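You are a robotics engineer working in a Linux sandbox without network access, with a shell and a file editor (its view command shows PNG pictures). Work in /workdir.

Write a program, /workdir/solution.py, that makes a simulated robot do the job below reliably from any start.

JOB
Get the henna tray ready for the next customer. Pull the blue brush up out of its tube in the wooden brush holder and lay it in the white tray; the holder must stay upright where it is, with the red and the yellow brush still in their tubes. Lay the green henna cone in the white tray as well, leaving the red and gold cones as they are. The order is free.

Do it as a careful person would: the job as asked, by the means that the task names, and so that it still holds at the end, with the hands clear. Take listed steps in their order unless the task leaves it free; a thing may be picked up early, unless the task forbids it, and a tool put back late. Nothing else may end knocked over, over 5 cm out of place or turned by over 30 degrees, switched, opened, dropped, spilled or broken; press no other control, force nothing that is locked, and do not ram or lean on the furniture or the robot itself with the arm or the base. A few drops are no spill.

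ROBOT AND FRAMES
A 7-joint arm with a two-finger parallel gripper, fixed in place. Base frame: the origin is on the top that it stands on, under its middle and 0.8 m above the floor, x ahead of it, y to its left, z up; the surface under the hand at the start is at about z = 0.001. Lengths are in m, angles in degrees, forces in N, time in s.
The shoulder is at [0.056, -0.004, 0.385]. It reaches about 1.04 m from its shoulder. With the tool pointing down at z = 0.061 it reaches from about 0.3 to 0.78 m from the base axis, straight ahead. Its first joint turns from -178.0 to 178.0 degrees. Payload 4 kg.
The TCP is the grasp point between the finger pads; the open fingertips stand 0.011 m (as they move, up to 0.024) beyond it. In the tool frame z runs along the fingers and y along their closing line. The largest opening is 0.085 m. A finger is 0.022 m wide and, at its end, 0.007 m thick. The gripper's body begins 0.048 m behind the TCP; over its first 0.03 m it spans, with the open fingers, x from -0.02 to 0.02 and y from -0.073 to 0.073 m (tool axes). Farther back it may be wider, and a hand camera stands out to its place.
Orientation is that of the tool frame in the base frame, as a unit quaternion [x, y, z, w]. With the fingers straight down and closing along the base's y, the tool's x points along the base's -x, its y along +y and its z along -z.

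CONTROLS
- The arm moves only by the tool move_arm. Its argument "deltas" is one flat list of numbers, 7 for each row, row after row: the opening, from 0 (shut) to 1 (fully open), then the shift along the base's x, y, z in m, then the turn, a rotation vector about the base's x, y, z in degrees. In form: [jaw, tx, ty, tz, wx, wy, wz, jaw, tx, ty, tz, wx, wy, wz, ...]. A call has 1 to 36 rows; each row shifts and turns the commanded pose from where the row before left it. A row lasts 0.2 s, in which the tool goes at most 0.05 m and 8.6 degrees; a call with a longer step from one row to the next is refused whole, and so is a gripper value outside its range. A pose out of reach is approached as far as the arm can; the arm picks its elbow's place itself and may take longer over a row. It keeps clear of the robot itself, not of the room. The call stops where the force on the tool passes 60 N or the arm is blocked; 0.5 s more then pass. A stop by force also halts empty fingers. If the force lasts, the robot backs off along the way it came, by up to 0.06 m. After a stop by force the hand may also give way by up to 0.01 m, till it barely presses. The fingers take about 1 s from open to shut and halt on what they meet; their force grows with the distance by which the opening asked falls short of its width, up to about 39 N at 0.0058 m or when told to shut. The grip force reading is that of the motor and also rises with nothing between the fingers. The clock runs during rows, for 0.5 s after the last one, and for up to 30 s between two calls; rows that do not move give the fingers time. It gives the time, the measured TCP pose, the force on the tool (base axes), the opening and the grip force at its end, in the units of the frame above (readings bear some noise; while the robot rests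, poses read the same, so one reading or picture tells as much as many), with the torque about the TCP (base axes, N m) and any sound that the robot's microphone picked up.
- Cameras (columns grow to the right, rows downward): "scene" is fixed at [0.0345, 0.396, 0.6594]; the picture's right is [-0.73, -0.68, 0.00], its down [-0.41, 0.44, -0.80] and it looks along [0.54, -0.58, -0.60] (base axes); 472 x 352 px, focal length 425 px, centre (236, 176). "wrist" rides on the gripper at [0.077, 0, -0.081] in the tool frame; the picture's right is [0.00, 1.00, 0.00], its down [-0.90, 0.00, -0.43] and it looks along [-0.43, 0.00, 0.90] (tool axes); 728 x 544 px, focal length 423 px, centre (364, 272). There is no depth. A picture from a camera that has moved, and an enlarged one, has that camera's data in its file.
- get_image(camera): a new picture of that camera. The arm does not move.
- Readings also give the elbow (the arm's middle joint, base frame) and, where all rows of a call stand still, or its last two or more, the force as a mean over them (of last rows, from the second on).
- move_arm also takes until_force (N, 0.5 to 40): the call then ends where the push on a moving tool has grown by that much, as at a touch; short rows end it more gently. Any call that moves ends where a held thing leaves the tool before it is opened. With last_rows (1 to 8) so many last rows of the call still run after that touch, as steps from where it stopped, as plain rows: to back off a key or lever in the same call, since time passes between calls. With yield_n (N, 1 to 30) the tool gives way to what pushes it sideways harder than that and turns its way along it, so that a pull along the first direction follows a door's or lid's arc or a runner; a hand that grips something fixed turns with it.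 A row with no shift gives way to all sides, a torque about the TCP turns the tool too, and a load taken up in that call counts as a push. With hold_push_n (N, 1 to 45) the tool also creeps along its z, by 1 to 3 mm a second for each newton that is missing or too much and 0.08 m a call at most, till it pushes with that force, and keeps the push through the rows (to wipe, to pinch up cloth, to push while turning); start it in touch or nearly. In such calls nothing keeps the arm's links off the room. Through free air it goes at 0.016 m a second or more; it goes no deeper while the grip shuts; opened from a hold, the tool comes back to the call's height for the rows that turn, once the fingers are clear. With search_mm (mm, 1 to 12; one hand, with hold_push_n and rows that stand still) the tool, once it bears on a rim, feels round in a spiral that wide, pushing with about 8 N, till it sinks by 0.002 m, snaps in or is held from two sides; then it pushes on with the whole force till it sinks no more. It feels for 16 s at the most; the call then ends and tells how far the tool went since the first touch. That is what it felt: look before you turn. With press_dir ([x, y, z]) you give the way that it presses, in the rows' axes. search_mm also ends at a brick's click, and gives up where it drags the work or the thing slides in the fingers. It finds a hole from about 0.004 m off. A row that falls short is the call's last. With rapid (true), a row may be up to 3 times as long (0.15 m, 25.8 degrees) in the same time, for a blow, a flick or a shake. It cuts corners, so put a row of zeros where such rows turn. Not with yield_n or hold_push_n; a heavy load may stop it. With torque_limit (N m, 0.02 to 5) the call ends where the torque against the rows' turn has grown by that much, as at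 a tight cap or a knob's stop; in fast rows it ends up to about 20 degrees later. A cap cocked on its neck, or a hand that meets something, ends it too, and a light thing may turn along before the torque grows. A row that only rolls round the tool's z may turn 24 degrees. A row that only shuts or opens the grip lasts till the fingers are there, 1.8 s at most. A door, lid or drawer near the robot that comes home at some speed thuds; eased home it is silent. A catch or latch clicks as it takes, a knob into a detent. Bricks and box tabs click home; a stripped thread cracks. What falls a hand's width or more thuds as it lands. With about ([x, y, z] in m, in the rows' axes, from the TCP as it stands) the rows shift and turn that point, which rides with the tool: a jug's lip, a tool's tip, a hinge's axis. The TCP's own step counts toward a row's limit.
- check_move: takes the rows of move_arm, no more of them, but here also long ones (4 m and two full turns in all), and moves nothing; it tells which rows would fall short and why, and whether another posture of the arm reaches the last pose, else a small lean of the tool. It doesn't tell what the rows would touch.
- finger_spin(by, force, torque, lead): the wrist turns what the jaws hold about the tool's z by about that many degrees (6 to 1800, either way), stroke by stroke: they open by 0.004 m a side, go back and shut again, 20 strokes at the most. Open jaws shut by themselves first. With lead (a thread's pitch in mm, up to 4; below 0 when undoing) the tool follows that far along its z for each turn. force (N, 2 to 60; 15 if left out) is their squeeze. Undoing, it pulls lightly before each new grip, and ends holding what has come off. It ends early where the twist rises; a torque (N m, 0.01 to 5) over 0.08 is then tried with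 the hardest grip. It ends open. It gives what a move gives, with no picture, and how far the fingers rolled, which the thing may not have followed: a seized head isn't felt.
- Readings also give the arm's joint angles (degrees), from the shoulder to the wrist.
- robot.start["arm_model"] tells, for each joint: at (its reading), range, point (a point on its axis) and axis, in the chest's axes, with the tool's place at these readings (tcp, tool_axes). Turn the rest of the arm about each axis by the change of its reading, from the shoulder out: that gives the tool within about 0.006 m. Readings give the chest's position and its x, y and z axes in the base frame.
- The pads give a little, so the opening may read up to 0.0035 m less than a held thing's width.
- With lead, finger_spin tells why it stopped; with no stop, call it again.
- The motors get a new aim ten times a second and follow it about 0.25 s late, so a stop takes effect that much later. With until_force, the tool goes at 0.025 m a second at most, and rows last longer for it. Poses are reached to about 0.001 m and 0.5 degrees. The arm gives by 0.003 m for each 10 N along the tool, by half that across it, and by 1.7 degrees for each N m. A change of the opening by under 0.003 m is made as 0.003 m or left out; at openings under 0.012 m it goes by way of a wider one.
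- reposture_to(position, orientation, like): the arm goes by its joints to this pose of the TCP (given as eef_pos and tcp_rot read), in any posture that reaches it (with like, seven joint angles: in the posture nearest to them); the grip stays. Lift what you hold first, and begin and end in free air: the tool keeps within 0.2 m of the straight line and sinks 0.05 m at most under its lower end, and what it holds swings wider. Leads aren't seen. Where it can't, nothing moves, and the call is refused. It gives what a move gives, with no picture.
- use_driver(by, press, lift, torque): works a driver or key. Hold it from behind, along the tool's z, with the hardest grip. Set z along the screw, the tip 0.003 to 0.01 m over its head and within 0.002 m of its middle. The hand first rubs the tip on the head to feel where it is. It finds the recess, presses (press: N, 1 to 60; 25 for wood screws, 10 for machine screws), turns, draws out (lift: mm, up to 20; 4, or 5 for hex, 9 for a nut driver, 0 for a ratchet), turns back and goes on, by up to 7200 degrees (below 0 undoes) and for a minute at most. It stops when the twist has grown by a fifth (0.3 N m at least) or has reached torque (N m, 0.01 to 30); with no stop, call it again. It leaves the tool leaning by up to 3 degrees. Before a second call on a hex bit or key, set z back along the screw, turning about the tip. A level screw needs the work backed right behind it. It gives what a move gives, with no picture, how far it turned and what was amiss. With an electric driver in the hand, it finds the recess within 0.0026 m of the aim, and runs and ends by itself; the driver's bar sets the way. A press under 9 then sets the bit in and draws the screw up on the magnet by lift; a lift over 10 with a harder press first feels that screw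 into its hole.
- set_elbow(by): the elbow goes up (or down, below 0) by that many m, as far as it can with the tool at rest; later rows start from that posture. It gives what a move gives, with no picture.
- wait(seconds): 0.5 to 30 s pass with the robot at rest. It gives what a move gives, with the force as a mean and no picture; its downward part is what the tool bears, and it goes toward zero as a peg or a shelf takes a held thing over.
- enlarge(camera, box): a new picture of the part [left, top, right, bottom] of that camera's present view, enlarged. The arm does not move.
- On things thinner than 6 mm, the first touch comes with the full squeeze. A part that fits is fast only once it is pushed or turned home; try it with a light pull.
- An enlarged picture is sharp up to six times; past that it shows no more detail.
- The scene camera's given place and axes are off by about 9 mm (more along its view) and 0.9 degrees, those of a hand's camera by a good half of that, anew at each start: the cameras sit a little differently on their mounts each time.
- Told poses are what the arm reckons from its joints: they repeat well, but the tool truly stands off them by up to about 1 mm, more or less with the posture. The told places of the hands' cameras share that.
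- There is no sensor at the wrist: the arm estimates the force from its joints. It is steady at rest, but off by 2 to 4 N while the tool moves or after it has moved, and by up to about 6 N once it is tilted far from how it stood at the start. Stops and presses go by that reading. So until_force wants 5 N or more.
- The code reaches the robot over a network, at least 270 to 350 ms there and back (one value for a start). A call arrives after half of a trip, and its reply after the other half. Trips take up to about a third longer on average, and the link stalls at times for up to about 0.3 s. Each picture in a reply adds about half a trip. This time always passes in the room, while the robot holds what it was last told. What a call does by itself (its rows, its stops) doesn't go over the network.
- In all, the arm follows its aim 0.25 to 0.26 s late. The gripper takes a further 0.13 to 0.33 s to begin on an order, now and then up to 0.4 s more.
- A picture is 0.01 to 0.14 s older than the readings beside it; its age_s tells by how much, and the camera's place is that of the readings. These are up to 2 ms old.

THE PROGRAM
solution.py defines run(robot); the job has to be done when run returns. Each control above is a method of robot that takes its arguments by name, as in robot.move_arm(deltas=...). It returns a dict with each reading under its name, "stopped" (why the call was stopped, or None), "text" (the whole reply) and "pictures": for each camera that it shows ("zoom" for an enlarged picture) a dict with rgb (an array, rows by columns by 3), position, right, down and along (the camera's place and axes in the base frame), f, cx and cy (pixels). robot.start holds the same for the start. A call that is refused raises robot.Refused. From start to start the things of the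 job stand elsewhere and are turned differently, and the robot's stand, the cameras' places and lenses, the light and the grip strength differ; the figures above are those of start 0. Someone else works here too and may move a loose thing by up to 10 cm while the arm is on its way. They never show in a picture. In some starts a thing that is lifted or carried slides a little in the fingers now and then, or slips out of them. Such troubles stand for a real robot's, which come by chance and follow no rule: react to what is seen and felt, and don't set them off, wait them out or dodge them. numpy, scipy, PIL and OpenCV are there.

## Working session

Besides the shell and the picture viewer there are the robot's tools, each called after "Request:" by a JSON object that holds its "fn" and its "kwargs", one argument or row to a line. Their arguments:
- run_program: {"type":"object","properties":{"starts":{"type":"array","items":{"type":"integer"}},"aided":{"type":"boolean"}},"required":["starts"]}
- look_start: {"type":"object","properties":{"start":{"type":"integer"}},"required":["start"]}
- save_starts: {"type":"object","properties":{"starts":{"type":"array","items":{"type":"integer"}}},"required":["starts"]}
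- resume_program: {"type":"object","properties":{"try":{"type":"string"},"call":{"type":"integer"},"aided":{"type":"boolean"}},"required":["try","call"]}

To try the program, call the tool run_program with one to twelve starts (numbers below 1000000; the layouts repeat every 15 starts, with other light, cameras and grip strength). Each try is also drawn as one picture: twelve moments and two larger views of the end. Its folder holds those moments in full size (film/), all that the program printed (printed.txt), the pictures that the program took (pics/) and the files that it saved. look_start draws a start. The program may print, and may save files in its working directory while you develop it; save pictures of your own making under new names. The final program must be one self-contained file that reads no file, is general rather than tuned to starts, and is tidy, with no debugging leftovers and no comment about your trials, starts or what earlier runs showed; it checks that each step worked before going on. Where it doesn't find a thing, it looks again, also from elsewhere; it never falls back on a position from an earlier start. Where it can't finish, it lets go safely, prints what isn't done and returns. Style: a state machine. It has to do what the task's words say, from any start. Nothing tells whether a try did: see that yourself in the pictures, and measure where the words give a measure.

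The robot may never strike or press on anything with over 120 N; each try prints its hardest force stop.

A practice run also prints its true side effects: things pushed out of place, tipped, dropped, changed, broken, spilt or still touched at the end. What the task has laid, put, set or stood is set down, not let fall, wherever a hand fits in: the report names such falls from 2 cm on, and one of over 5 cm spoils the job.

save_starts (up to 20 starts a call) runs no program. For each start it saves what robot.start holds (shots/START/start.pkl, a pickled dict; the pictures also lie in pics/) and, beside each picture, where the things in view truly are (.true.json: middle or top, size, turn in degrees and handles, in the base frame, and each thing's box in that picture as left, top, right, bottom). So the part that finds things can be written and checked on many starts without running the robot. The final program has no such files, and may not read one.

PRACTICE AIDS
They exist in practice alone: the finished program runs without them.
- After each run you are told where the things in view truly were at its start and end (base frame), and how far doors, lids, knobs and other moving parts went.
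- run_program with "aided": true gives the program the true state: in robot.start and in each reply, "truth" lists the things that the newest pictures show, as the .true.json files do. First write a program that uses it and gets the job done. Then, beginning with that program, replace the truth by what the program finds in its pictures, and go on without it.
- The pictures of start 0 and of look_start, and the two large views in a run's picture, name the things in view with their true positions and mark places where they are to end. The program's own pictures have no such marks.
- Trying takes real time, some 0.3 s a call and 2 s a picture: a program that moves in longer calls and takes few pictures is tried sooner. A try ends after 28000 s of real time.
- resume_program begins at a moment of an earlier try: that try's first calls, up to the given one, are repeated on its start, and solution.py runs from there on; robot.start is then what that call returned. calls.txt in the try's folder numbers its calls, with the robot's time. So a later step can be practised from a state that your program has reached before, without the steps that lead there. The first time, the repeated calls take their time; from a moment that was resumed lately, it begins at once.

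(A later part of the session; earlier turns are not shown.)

View /workdir/dev/m_scene0.png

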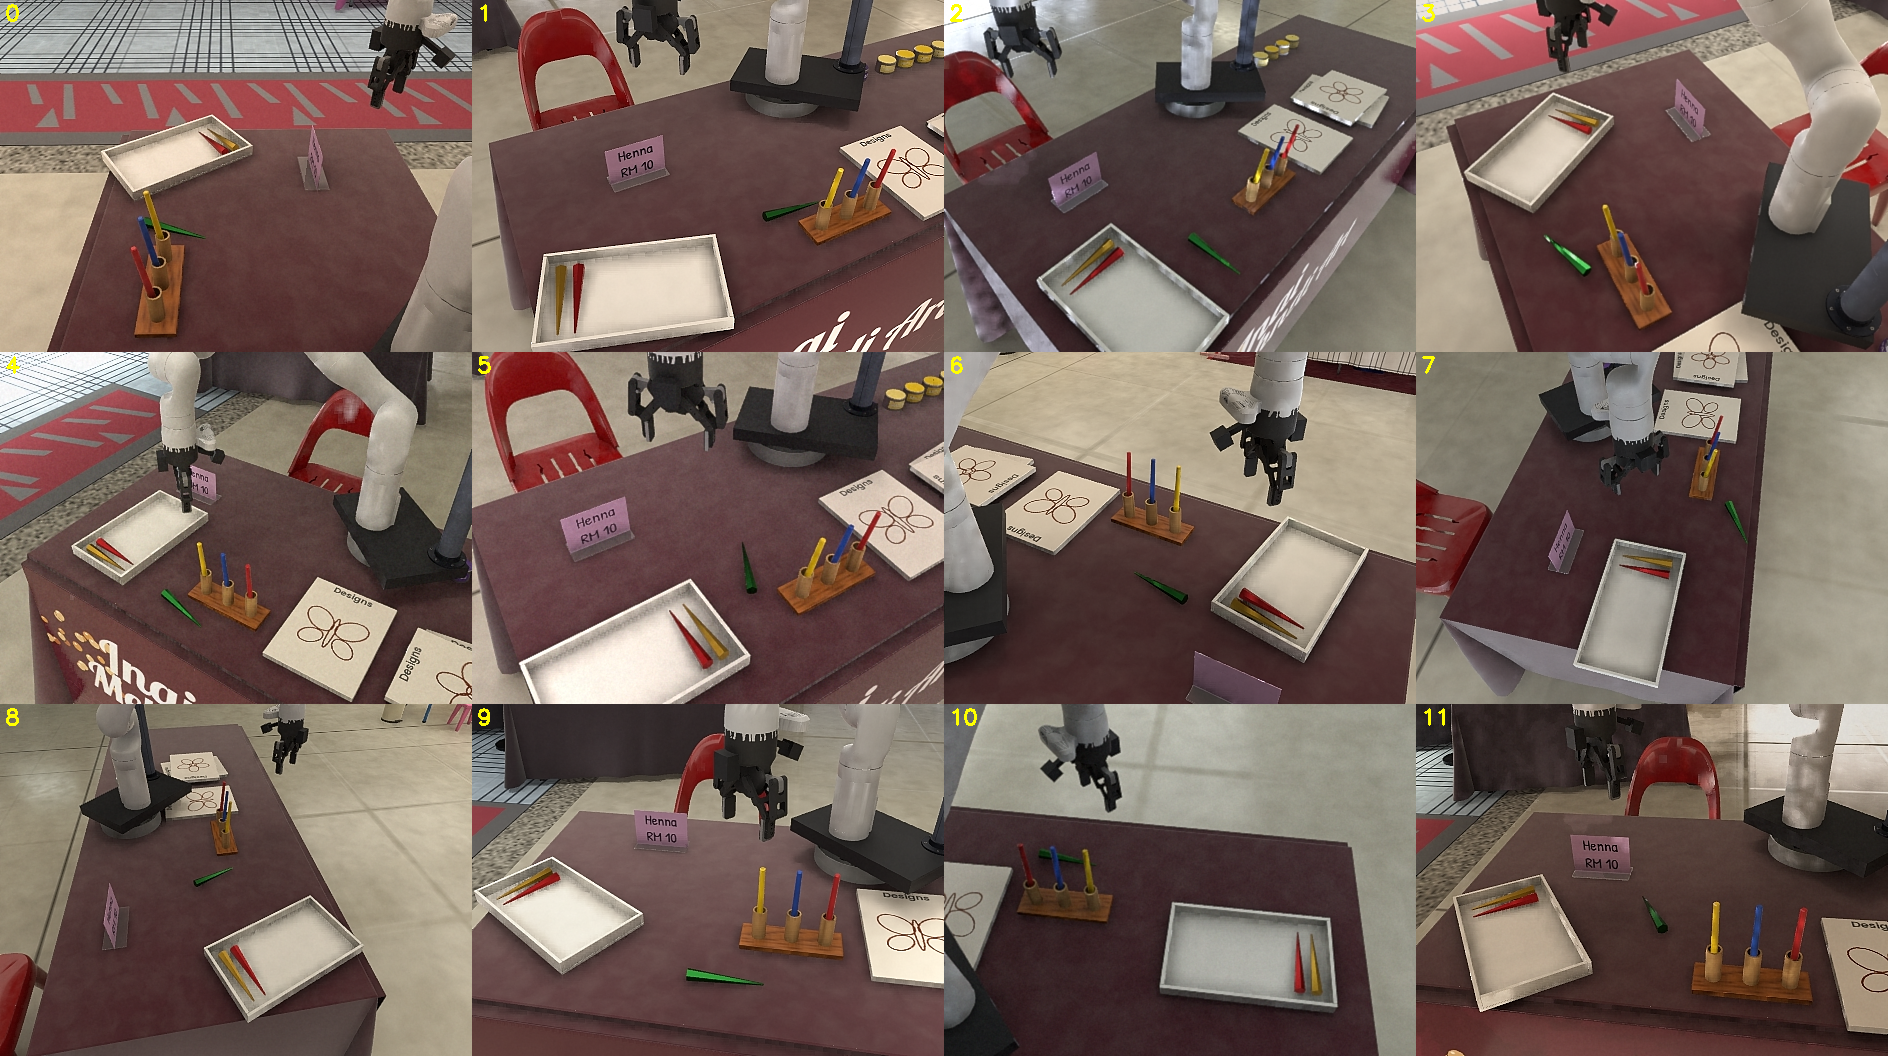

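View /workdir/dev/m_wrist0.png

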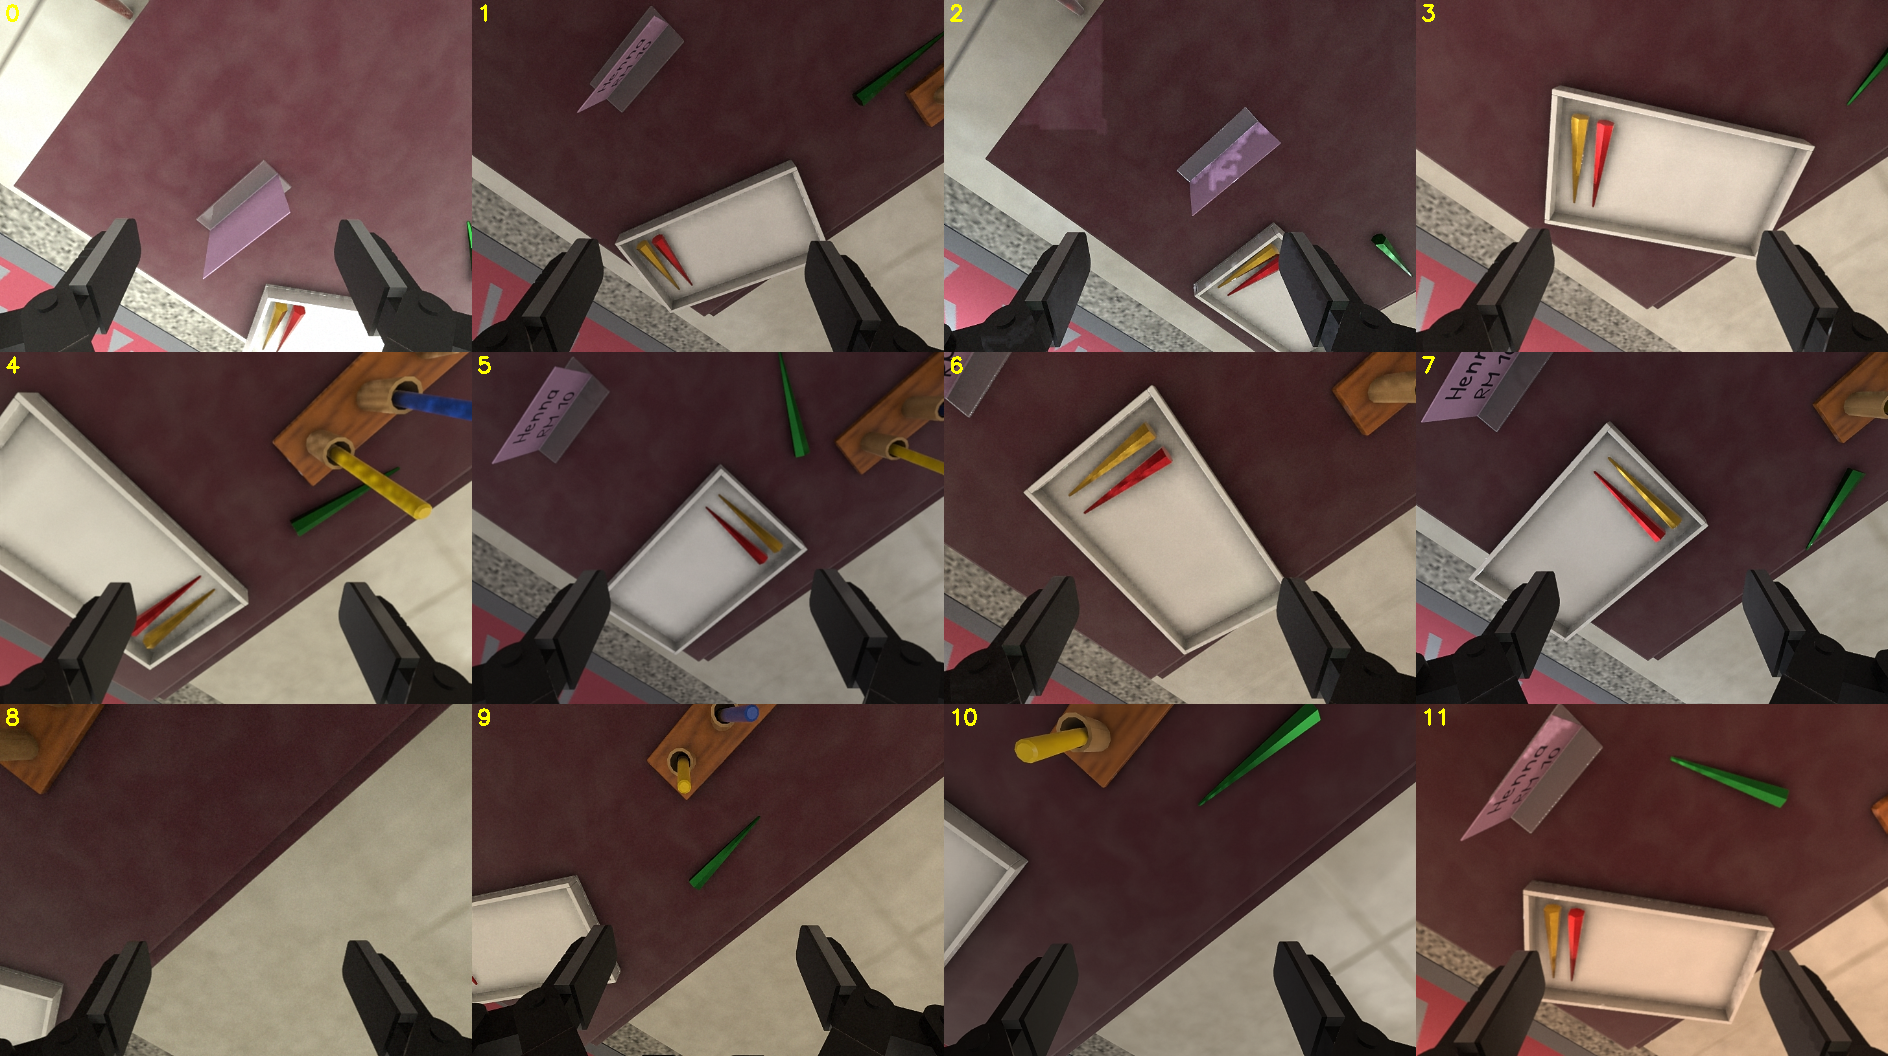

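View /workdir/dev/m_scene1.png

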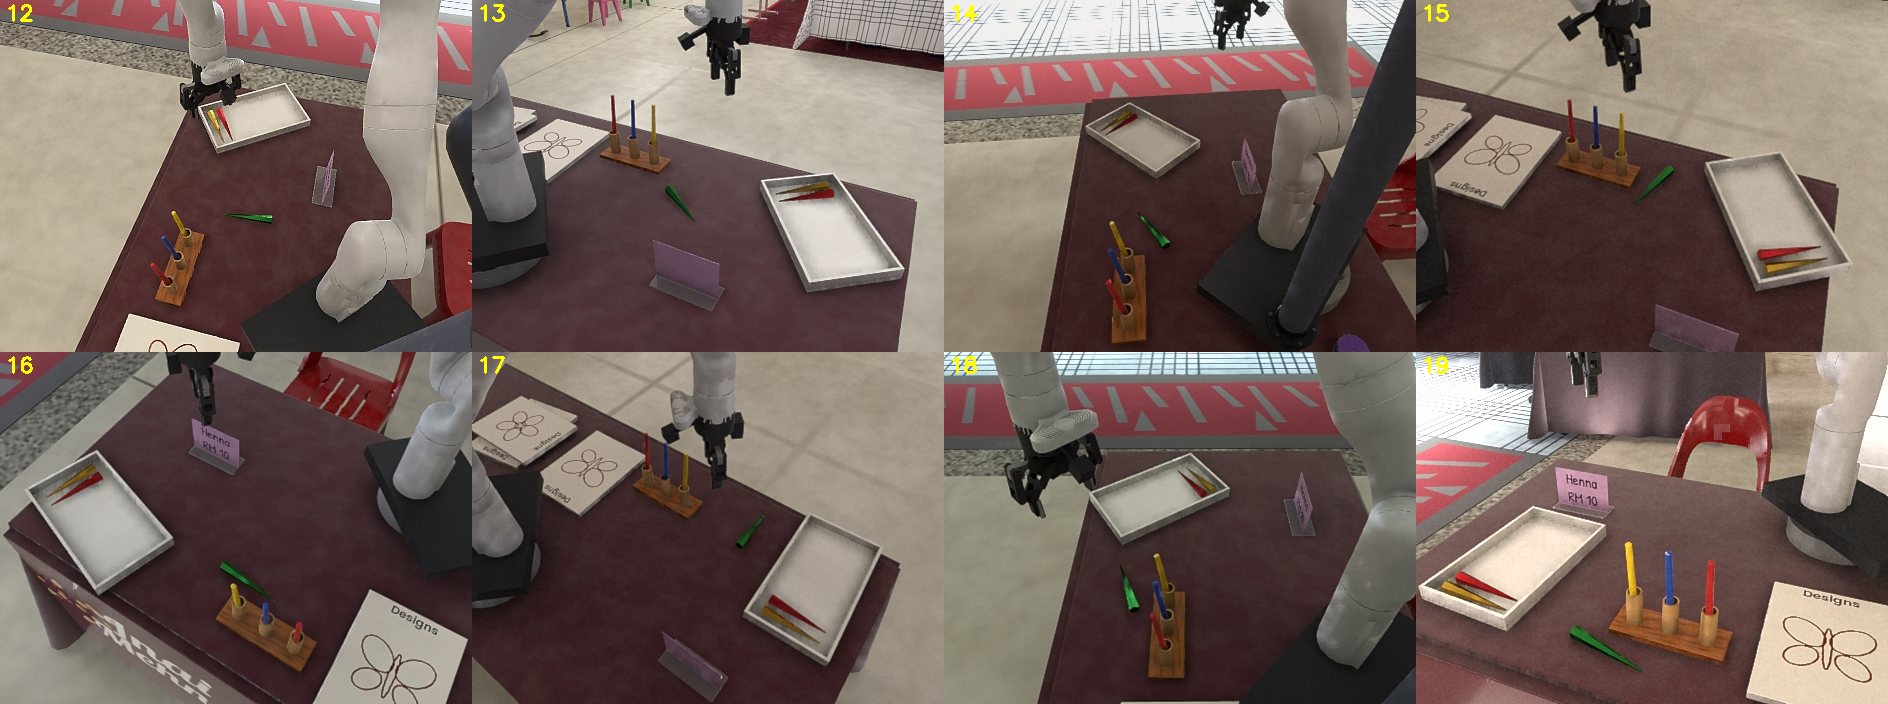

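```bash
cd /workdir && cat > solution.py <<'E'
import numpy as np, pickle, time
from scipy.spatial.transform import Rotation as Ro
def run(robot):
    log=[]
    r=robot.start
    def proj(p,X):
        d=np.array(X)-p['position']; z=d@p['along']
        return p['cx']+p['f']*(d@p['right'])/z, p['cy']+p['f']*(d@p['down'])/z
    sc=r['pictures']['scene']
    def go(p,R,jaw=1):
        nonlocal r
        p0=np.array(r['eef_pos']); R0=Ro.from_quat(r['tcp_rot'])
        w=(R*R0.inv()).as_rotvec(degrees=True); d=np.array(p)-p0
        n=int(max(np.linalg.norm(d)/0.04,np.linalg.norm(w)/8,5))+1
        r=robot.move_arm(deltas=([jaw]+list(d/n)+list(w/n))*n)
        print(r['text']); print(list(r['pictures']), list(r.keys()))
    D=Ro.from_quat([0,1,0,0])
    def zoom():
        u,v=proj(sc,np.array(r['eef_pos'])+[0,0,0.09])
        z=robot.enlarge(camera='scene',box=[int(u-80),int(v-60),int(u+80),int(v+60)])
        log.append((dict(r),z['pictures']['zoom']))
    az=np.degrees(np.arctan2(sc['along'][1],sc['along'][0]))
    P=[0.55,-0.03,0.08]
    go([0.55,-0.03,0.26],D)
    go([0.55,-0.03,0.26],Ro.from_euler('z',az+90,degrees=True)*D)
    go(P,Ro.from_euler('z',az+90,degrees=True)*D); zoom()
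    go(P,Ro.from_euler('z',az+90,degrees=True)*D,0.4); zoom()
    go(P,Ro.from_euler('z',az+180,degrees=True)*D,0.4); zoom()
    go(P,Ro.from_euler('z',az+180,degrees=True)*D,0.12); zoom()
    print(robot.check_move(deltas=[1,0.5,0,0,0,0,0]))
    print(robot.get_image(camera='wrist').keys())
    pickle.dump(log,open('log.pkl','wb'))
E
```

```text
(no output)
```

Request:
{"fn": "run_program", "kwargs": {
  "starts": [9],
  "aided": true
}}

```text
start 9: the program ran to its end; ended at 18 s after 12 calls; force stops 0; side effects: none; picture: runs/002_start9/film.png
truly, at the start (base frame, m): blue dye brush middle [0.363, 0.137, 0.097], turned -45.0 degrees; henna cone tray top [0.701, -0.235, 0.006], turned 102.0 degrees; henna cone middle [0.528, 0.14, 0.01], turned -132.0 degrees; red dye brush middle [0.317, 0.183, 0.097], turned -45.0 degrees; yellow dye brush middle [0.409, 0.091, 0.097], turned -45.0 degrees; brush stand middle [0.358, 0.132, 0.037], turned -45.0 degrees
truly, at the end (base frame, m): blue dye brush middle [0.363, 0.137, 0.097], turned -45.0 degrees; henna cone tray top [0.701, -0.235, 0.006], turned 102.0 degrees; henna cone middle [0.528, 0.14, 0.01], turned -132.0 degrees; red dye brush middle [0.317, 0.183, 0.097], turned -45.0 degrees; yellow dye brush middle [0.409, 0.091, 0.097], turned -45.0 degrees; brush stand middle [0.358, 0.132, 0.037], turned -45.0 degrees; henna cone tray middle [0.701, -0.235, 0.015], turned 102.0 degrees; henna cone middle [0.723, -0.337, 0.016], turned 101.0 degrees; price stand middle [0.365, -0.356, 0.05], turned 135.0 degrees; henna cone middle [0.729, -0.367, 0.016], turned 103.0 degrees
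]
time: 16.3
eef_pos: [0.5487, -0.0313, 0.0802]
tcp_rot: [-0.422, 0.907, 0.002, 0.001]
contact_force: [0.8, 0.5, 0.0]
ft_torque: [-0.22, 0.16, -0.01]
gripper_width: 0.0095
gripper_force: 0.1
joint angles: [-41.6, 93.2, -92.5, 96.2, 92.8, 92.7, 175.4]
elbow: [0.3668, -0.2881, 0.368]
joints allow a turn about the tool's z of: [350.0, 0.0]
chest position: [-0.0, 0.0001, 0.3849]
chest axes: [[1.0, 0.0, 0.0], [0.0, 1.0, 0.0], [0.0, 0.0, 1.0]]
[] ['stopped', 'text', 'time', 'eef_pos', 'tcp_rot', 'contact_force', 'ft_torque', 'gripper_width', 'gripper_force', 'joint angles', 'elbow', "joints allow a turn about the tool's z of", 'chest position', 'chest axes', 'truth', 'pictures']
{'stopped': None, 'text': 'would fall short: row 1 (row 1: joint 7 at its end (1 is at the shoulder); short by 0.499 m and 0.0 degrees; no clear posture reaches the last pose from here)', 'would fall short': 'row 1 (row 1: joint 7 at its end (1 is at the shoulder); short by 0.499 m and 0.0 degrees; no clear posture reaches the last pose from here)', 'truth': [{'name': 'blue dye brush', 'centre': [0.363, 0.137, 0.097], 'size': [0.012, 0.012, 0.17], 'yaw': -45.0, 'tilt': 7, 'foot_top_z': [0.012, 0.182]}, {'name': 'henna cone tray', 'top': [0.701, -0.235, 0.006], 'size': [0.322, 0.182], 'yaw': 102.0}, {'name': 'henna cone', 'centre': [0.528, 0.14, 0.01], 'size': [0.024, 0.14, 0.021], 'yaw': -132.0, 'tilt': 0, 'foot_top_z': [0.0, 0.02]}, {'name': 'red dye brush', 'centre': [0.317, 0.183, 0.097], 'size': [0.012, 0.012, 0.17], 'yaw': -45.0, 'tilt': 7, 'foot_top_z': [0.012, 0.182]}, {'name': 'yellow dye brush', 'centre': [0.409, 0.091, 0.097], 'size': [0.012, 0.012, 0.17], 'yaw': -45.0, 'tilt': 7, 'foot_top_z': [0.012, 0.182]}, {'name': 'brush stand', 'centre': [0.358, 0.132, 0.037], 'size': [0.2, 0.07, 0.075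], 'yaw': -45.0, 'tilt': 0, 'foot_top_z': [0.0, 0.075]}, {'name': 'henna cone tray', 'centre': [0.701, -0.235, 0.015], 'size': [0.34, 0.2, 0.03], 'yaw': 102.0, 'tilt': 0, 'foot_top_z': [0.0, 0.03]}, {'name': 'henna cone', 'centre': [0.723, -0.337, 0.016], 'size': [0.024, 0.14, 0.021], 'yaw': 101.0, 'tilt': 0, 'foot_top_z': [0.006, 0.026]}, {'name': 'price stand', 'centre': [0.365, -0.356, 0.05], 'size': [0.14, 0.06, 0.1], 'yaw': 135.0, 'tilt': 0, 'foot_top_z': [0.0, 0.1]}, {'name': 'henna cone', 'centre': [0.729, -0.367, 0.016], 'size': [0.024, 0.14, 0.021], 'yaw': 103.0, 'tilt': 0, 'foot_top_z': [0.006, 0.026]}], 'pictures': {}}
dict_keys(['stopped', 'text', 'taken', 'truth', 'pictures'])
```

```bash
cd /workdir && ls -R runs/002_start9 | head -60; cat runs/002_start9/calls.txt; grep -E "joint angles|eef_pos|gripper_w|contact" runs/002_start9/printed.txt
```

```text
runs/002_start9:
calls.txt
film
film.png
log.pkl
pics
printed.txt
solution.py

runs/002_start9/film:
00_0s.png
01_0s.png
02_6s.png
03_6s.png
04_6s.png
05_6s.png
06_14s.png
07_14s.png
08_14s.png
09_14s.png
10_18s.png
11_18s.png

runs/002_start9/pics:
000_scene.json
000_scene.png
000_wrist.json
000_wrist.png
005_zoom.json
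005_zoom.png
007_zoom.json
007_zoom.png
010_zoom.json
010_zoom.png
012_zoom.json
012_zoom.png
014_wrist.json
014_wrist.png
1 2.1 s move_arm
2 4.1 s move_arm
3 6.3 s move_arm
4 6.7 s enlarge
5 9.7 s move_arm
6 10.1 s enlarge
7 13.8 s move_arm
8 14.2 s enlarge
9 16.3 s move_arm
10 16.7 s enlarge
11 17.2 s check_move
12 17.5 s get_image
eef_pos: [0.5497, -0.0303, 0.2598]
contact_force: [0.1, 1.3, -1.2]
gripper_width: 0.0851
joint angles: [-29.3, 40.0, -43.1, 89.0, 29.4, 62.9, 159.2]
[] ['stopped', 'text', 'time', 'eef_pos', 'tcp_rot', 'contact_force', 'ft_torque', 'gripper_width', 'gripper_force', 'joint angles', 'elbow', "joints allow a turn about the tool's z of", 'chest position', 'chest axes', 'truth', 'pictures']
eef_pos: [0.5509, -0.0295, 0.2601]
contact_force: [0.1, 0.7, -0.4]
gripper_width: 0.0851
joint angles: [-24.2, 37.4, -34.0, 88.9, 23.0, 60.8, 129.3]
[] ['stopped', 'text', 'time', 'eef_pos', 'tcp_rot', 'contact_force', 'ft_torque', 'gripper_width', 'gripper_force', 'joint angles', 'elbow', "joints allow a turn about the tool's z of", 'chest position', 'chest axes', 'truth', 'pictures']
eef_pos: [0.5496, -0.0303, 0.0799]
contact_force: [0.9, 1.9, -0.9]
gripper_width: 0.0851
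joint angles: [-19.0, 53.5, -24.8, 96.8, 33.6, 37.5, 120.9]
[] ['stopped', 'text', 'time', 'eef_pos', 'tcp_rot', 'contact_force', 'ft_torque', 'gripper_width', 'gripper_force', 'joint angles', 'elbow', "joints allow a turn about the tool's z of", 'chest position', 'chest axes', 'truth', 'pictures']
eef_pos: [0.5503, -0.0295, 0.0801]
contact_force: [0.8, 1.9, 0.2]
gripper_width: 0.0339
joint angles: [-18.9, 53.5, -24.8, 96.7, 33.6, 37.5, 120.8]
[] ['stopped', 'text', 'time', 'eef_pos', 'tcp_rot', 'contact_force', 'ft_torque', 'gripper_width', 'gripper_force', 'joint angles', 'elbow', "joints allow a turn about the tool's z of", 'chest position', 'chest axes', 'truth', 'pictures']
eef_pos: [0.5509, -0.0298, 0.0801]
contact_force: [-0.7, 0.6, -1.0]
gripper_width: 0.0339
joint angles: [-41.3, 85.9, -83.4, 95.7, 86.3, 82.8, 175.1]
[] ['stopped', 'text', 'time', 'eef_pos', 'tcp_rot', 'contact_force', 'ft_torque', 'gripper_width', 'gripper_force', 'joint angles', 'elbow', 'out of reach, approached as far as the arm can', "joints allow a turn about the tool's z of", 'chest position', 'chest axes', 'truth', 'pictures']
eef_pos: [0.5487, -0.0313, 0.0802]
contact_force: [0.8, 0.5, 0.0]
gripper_width: 0.0095
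joint angles: [-41.6, 93.2, -92.5, 96.2, 92.8, 92.7, 175.4]
[] ['stopped', 'text', 'time', 'eef_pos', 'tcp_rot', 'contact_force', 'ft_torque', 'gripper_width', 'gripper_force', 'joint angles', 'elbow', "joints allow a turn about the tool's z of", 'chest position', 'chest axes', 'truth', 'pictures']
```

```bash
cd /workdir && cat > dev/g.py <<'E'
import pickle, numpy as np, cv2
from scipy.spatial.transform import Rotation as Ro
log=pickle.load(open('runs/002_start9/log.pkl','rb'))
ims=[]
for r,p in log:
    im=p['rgb'][:,:,::-1].copy(); print(im.shape,p['f'],p['cx'],p['cy'])
    im=(255*(im/255.)**0.6).astype(np.uint8)
    R=Ro.from_quat(r['tcp_rot']); t=np.array(r['eef_pos'])
    def pr(X):
        d=R.apply(X)+t-p['position']; z=d@p['along']
        return int(p['cx']+p['f']*(d@p['right'])/z), int(p['cy']+p['f']*(d@p['down'])/z)
    k=len(ims)
    for a in np.arange(-0.12,0.121,0.02):
        for z in np.arange(-0.2,0.021,0.02):
            X=[a,0,z] if k>=2 else [a,0,z]
            X=[0,a,z] if k<2 else X
            cv2.circle(im,pr(X),2,(0,255,0) if abs(a)>1e-6 and abs(z)>1e-6 else (0,0,255),-1)
    cv2.circle(im,pr([0.077,0,-0.081]),5,(255,255,0),2)
    ims.append(im)
cv2.imwrite('dev/g.png',np.vstack([np.hstack(ims[:2]),np.hstack(ims[2:])]))
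E
python3 dev/g.py
```

```text
(352, 472, 3) 1406.1 370.9 190.7
(352, 472, 3) 1406.1 370.9 190.7
(352, 472, 3) 1406.1 370.9 190.7
(352, 472, 3) 1406.1 370.9 190.7
```

View /workdir/dev/g.png

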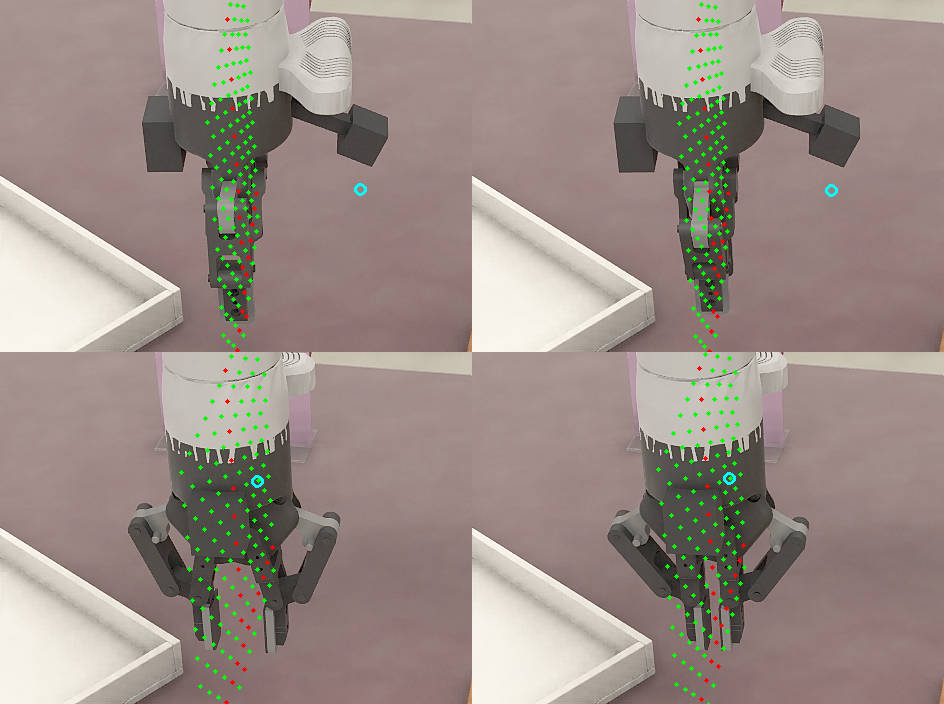

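```bash
cd /workdir && cat > dev/g.py <<'E'
import pickle, numpy as np, cv2
from scipy.spatial.transform import Rotation as Ro
log=pickle.load(open('runs/002_start9/log.pkl','rb'))
ims=[]
for k,(r,p) in enumerate(log):
    if k in (0,3): continue
    im=p['rgb'][:,:,::-1].copy()
    im=(255*(im/255.)**0.6).astype(np.uint8)
    im=cv2.resize(im,None,fx=2,fy=2,interpolation=cv2.INTER_CUBIC)
    R=Ro.from_quat(r['tcp_rot']); t=np.array(r['eef_pos'])
    def pr(X):
        d=R.apply(X)+t-p['position']; z=d@p['along']
        return int(2*(p['cx']+p['f']*(d@p['right'])/z-4)), int(2*(p['cy']+p['f']*(d@p['down'])/z-20))
    for a in np.arange(-0.12,0.121,0.02):
        for z in np.arange(-0.2,0.021,0.02):
            X=[a,0,z] if k<2 else [0,a,z]
            cv2.circle(im,pr(X),2,(0,255,0) if abs(a)>1e-6 and abs(z)>1e-6 else (0,0,255),-1)
    cv2.circle(im,pr([0.077,0,-0.081]),5,(255,255,0),2)
    ims.append(im[:,150:850])
cv2.imwrite('dev/g.png',np.hstack(ims))
E
python3 dev/g.py
```

```text
(no output)
```

View /workdir/dev/g.png

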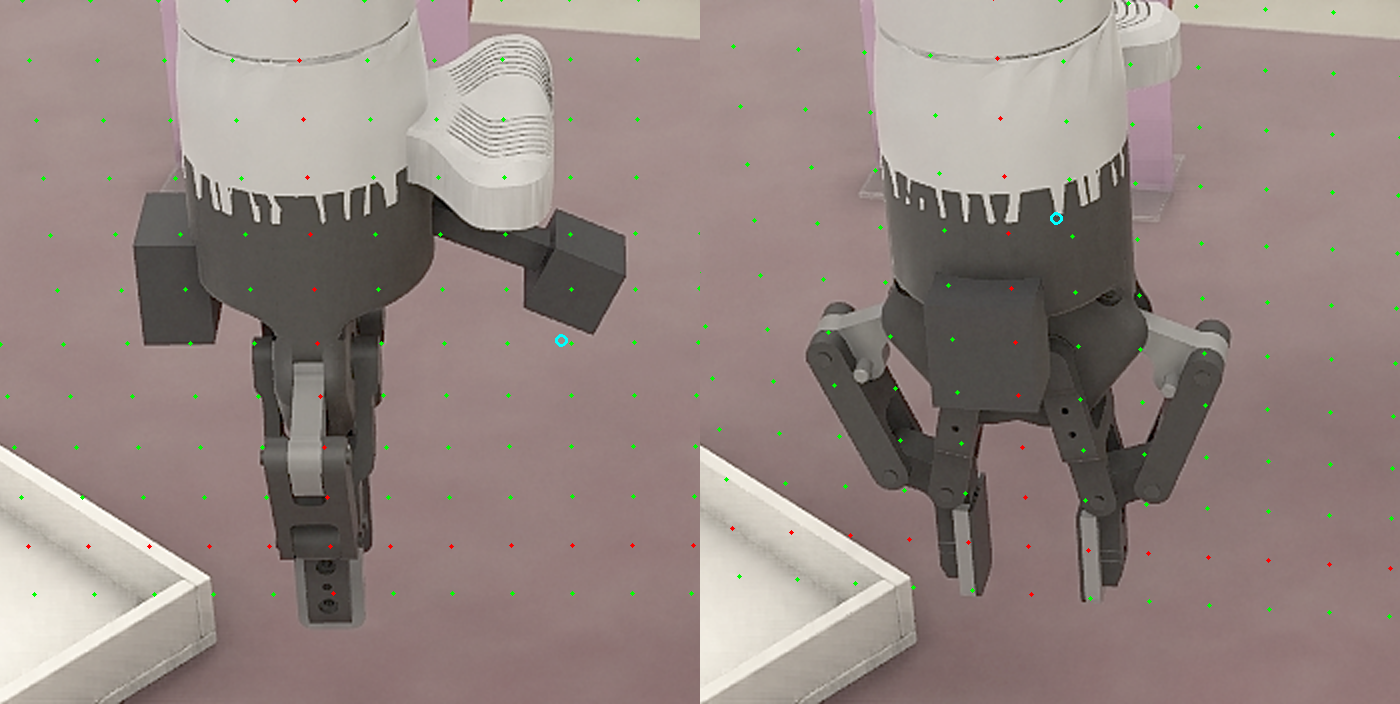

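```bash
cd /workdir && cat > dev/kin.py <<'E'
import numpy as np, pickle, json
from scipy.spatial.transform import Rotation
def unit(v):
    v=np.asarray(v,float); return v/np.maximum(np.linalg.norm(v,axis=-1,keepdims=True),1e-12)
def skew(a): return np.array([[0,-a[2],a[1]],[a[2],0,-a[0]],[-a[1],a[0],0]])
class Arm:
    def __init__(s,start):
        m=start['arm_model']; C=np.array(start['chest axes']).T; c=np.array(start['chest position'])
        s.at=np.radians(m['at']); s.lo,s.hi=np.radians(m['range']).T
        s.points=np.array(m['point'])@C.T+c; s.axes=unit(np.array(m['axis'])@C.T)
        s.tcp=np.array(start['eef_pos']); s.rot=Rotation.from_quat(start['tcp_rot']).as_matrix()
    def fk(s,q):
        n=len(q); R=np.tile(np.eye(3),(n,1,1)); t=np.zeros((n,3)); P=[];A=[]
        for i in range(7):
            P.append(R@s.points[i]+t); A.append(R@s.axes[i])
            d=(q[:,i]-s.at[i])[:,None,None]; K=skew(s.axes[i])
            R=R@(np.eye(3)+np.sin(d)*K+(1-np.cos(d))*(K@K))
            t=P[-1]-R@s.points[i]
        return R@s.tcp+t,R@s.rot,np.stack(P,1),np.stack(A,1)
    def ik(s,p,R,q,steps=40,pull=0.15):
        q=np.array(np.broadcast_to(q,(len(p),7)))
        mid=(s.lo+s.hi)/2; half=(s.hi-s.lo)/2
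        for k in range(steps+1):
            tp,tR,P,A=s.fk(q)
            e=np.hstack([p-tp,0.3*Rotation.from_matrix(R@tR.transpose(0,2,1)).as_rotvec()])
            if k==steps: break
            J=np.concatenate([np.cross(A,tp[:,None]-P),0.3*A],2).transpose(0,2,1)
            u=(q-mid)/half
            rest=-pull*(u**5*2+np.array([0,0,1,0,0.3,0,0])*u)*(k<steps-6)
            x=np.linalg.solve(J@J.transpose(0,2,1)+1e-3*np.eye(6),(e-(J@rest[...,None])[...,0])[...,None])
            dq=(J.transpose(0,2,1)@x)[...,0]+rest
            dq*=np.minimum(1,0.4/np.maximum(np.abs(dq).max(1,keepdims=True),1e-9))
            q=np.clip(q+dq,s.lo,s.hi)
        ok=np.linalg.norm(e,axis=1)<0.002
        return q,np.where(ok,np.degrees(np.minimum(q-s.lo,s.hi-q).min(1)),-1)
def truth(s):
    T={}
    for c in ('scene','wrist'):
        for t in json.load(open(f'/workdir/shots/{s}/pics/000_{c}.true.json'))['things']: T.setdefault(t['name'],t)
    return T
def start(s): return pickle.load(open(f'/workdir/shots/{s}/start.pkl','rb'))
E
cat > dev/t1.py <<'E'
from kin import *
import time
arm=Arm(start(9))
for s in (0,4,8):
    d=start(s); p,R,P,A=arm.fk(np.radians([d['joint angles']])); print(p,d['eef_pos'],R.round(2)[0].tolist())
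p,R,P,A=arm.fk(np.radians([[0,30,0,90,0,60,0]])); print(p,R.round(2),P.round(3))
for s in (0,1,3,8,11,12,14):
    T=truth(s); c=np.array(T['blue dye brush']['centre']); u=np.array([.7071,.7071,0]); a=u*np.sin(np.radians(7))+np.array([0,0,np.cos(np.radians(7))])
    g=c+a*0.055
    print('start',s,g.round(3))
    for side in (1,-1):
      row=[]
      for az in (-60,-45,-30,-15,0,15,30,45,60,120,135,150,165,180,195,210,225,240):
        h=Rotation.from_euler('z',az,degrees=True).apply(u); h=unit(h-a*(h@a))   # where the hand comes from
        rel=np.radians(np.arange(30,91,5))
        z=-(np.cos(rel)[:,None]*a+np.sin(rel)[:,None]*h); x=side*unit(a-z*(z@a)[:,None]); R=np.stack([x,np.cross(z,x),z],2)
        best=np.full(len(rel),-1.)
        for j7 in (-110,0,110):
          for j3 in (-30,30):
            q,m=arm.ik(g-0.01*z,R,np.radians([25,35,j3,90,0,50,j7]))
            q2,m2=arm.ik(g-0.01*z+a*0.09,R,q,20)
            q3,m3=arm.ik(g-0.05*z,R,q,20)
            best=np.maximum(best,np.minimum(np.minimum(m,m2),m3))
        okk=np.degrees(rel[best>6]).round()
        row.append(f'{az}:{int(okk.max()) if len(okk) else "-"}')
      print('  cam up' if side==1 else '  cam dn',' '.join(row))
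E
cd dev && time python3 t1.py
```

```text
[[ 0.34672044 -0.36631379  0.26481605]] [0.347, -0.3659, 0.2654] [[-1.0, -0.0, -0.0], [-0.0, 1.0, 0.0], [0.0, 0.0, -1.0]]
[[ 0.55276851 -0.00389586  0.24113456]] [0.5529, -0.0041, 0.2415] [[-1.0, 0.0, 0.0], [0.0, 1.0, 0.0], [-0.0, 0.0, -1.0]]
[[0.47363605 0.29030599 0.23869826]] [0.4744, 0.2902, 0.2395] [[-1.0, -0.0, -0.0], [-0.0, 1.0, -0.0], [0.0, -0.0, -1.0]]
[[0.54269792 0.00174441 0.28237498]] [[[ 1.  0.  0.]
  [ 0. -1. -0.]
  [ 0.  0. -1.]]] [[[ 0.06   0.     0.257]
  [ 0.06  -0.005  0.385]
  [ 0.165 -0.012  0.567]
  [ 0.27  -0.005  0.749]
  [ 0.451  0.001  0.645]
  [ 0.543  0.001  0.592]
  [ 0.543  0.002  0.425]]]
start 0 [0.489 0.14  0.152]
  cam up -60:40 -45:30 -30:30 -15:30 0:35 15:40 30:55 45:75 60:90 120:90 135:40 150:35 165:35 180:45 195:90 210:90 225:90 240:90
  cam dn -60:40 -45:35 -30:30 -15:30 0:35 15:40 30:55 45:75 60:90 120:90 135:40 150:35 165:35 180:45 195:90 210:90 225:90 240:90
start 1 [0.465 0.239 0.152]
  cam up -60:40 -45:35 -30:30 -15:- 0:- 15:30 30:40 45:55 60:80 120:90 135:90 150:45 165:40 180:40 195:90 210:90 225:90 240:90
  cam dn -60:40 -45:35 -30:30 -15:30 0:30 15:30 30:40 45:55 60:75 120:90 135:90 150:45 165:40 180:40 195:90 210:90 225:90 240:90
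start 3 [0.345 0.19  0.152]
  cam up -60:70 -45:55 -30:50 -15:45 0:45 15:50 30:60 45:75 60:90 120:90 135:- 150:- 165:- 180:- 195:- 210:30 225:90 240:90
  cam dn -60:70 -45:55 -30:50 -15:45 0:50 15:50 30:60 45:75 60:90 120:90 135:- 150:- 165:- 180:- 195:- 210:30 225:90 240:90
start 8 [0.354 0.128 0.152]
  cam up -60:65 -45:55 -30:50 -15:45 0:55 15:60 30:75 45:90 60:90 120:- 135:- 150:- 165:- 180:- 195:- 210:90 225:90 240:90
  cam dn -60:65 -45:55 -30:50 -15:50 0:55 15:60 30:75 45:90 60:90 120:- 135:- 150:- 165:- 180:- 195:- 210:90 225:90 240:90
start 11 [0.483 0.257 0.152]
  cam up -60:35 -45:30 -30:- -15:- 0:- 15:- 30:35 45:45 60:70 120:90 135:90 150:50 165:45 180:45 195:90 210:90 225:90 240:90
  cam dn -60:35 -45:30 -30:- -15:- 0:- 15:30 30:35 45:45 60:70 120:90 135:90 150:50 165:45 180:45 195:90 210:90 225:90 240:90
start 12 [0.349 0.279 0.152]
  cam up -60:70 -45:55 -30:45 -15:35 0:35 15:40 30:45 45:55 60:70 120:90 135:90 150:35 165:30 180:30 195:30 210:40 225:90 240:90
  cam dn -60:65 -45:50 -30:45 -15:40 0:35 15:40 30:45 45:55 60:70 120:90 135:90 150:35 165:30 180:30 195:30 210:40 225:90 240:90
start 14 [0.259 0.299 0.152]
  cam up -60:90 -45:75 -30:60 -15:50 0:45 15:40 30:45 45:55 60:65 120:90 135:90 150:35 165:- 180:- 195:- 210:- 225:30 240:90
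  cam dn -60:90 -45:70 -30:60 -15:50 0:45 15:45 30:45 45:55 60:65 120:90 135:90 150:35 165:- 180:- 195:- 210:- 225:30 240:90
real	0m41.182s
user	0m41.037s
sys	0m0.093s
```

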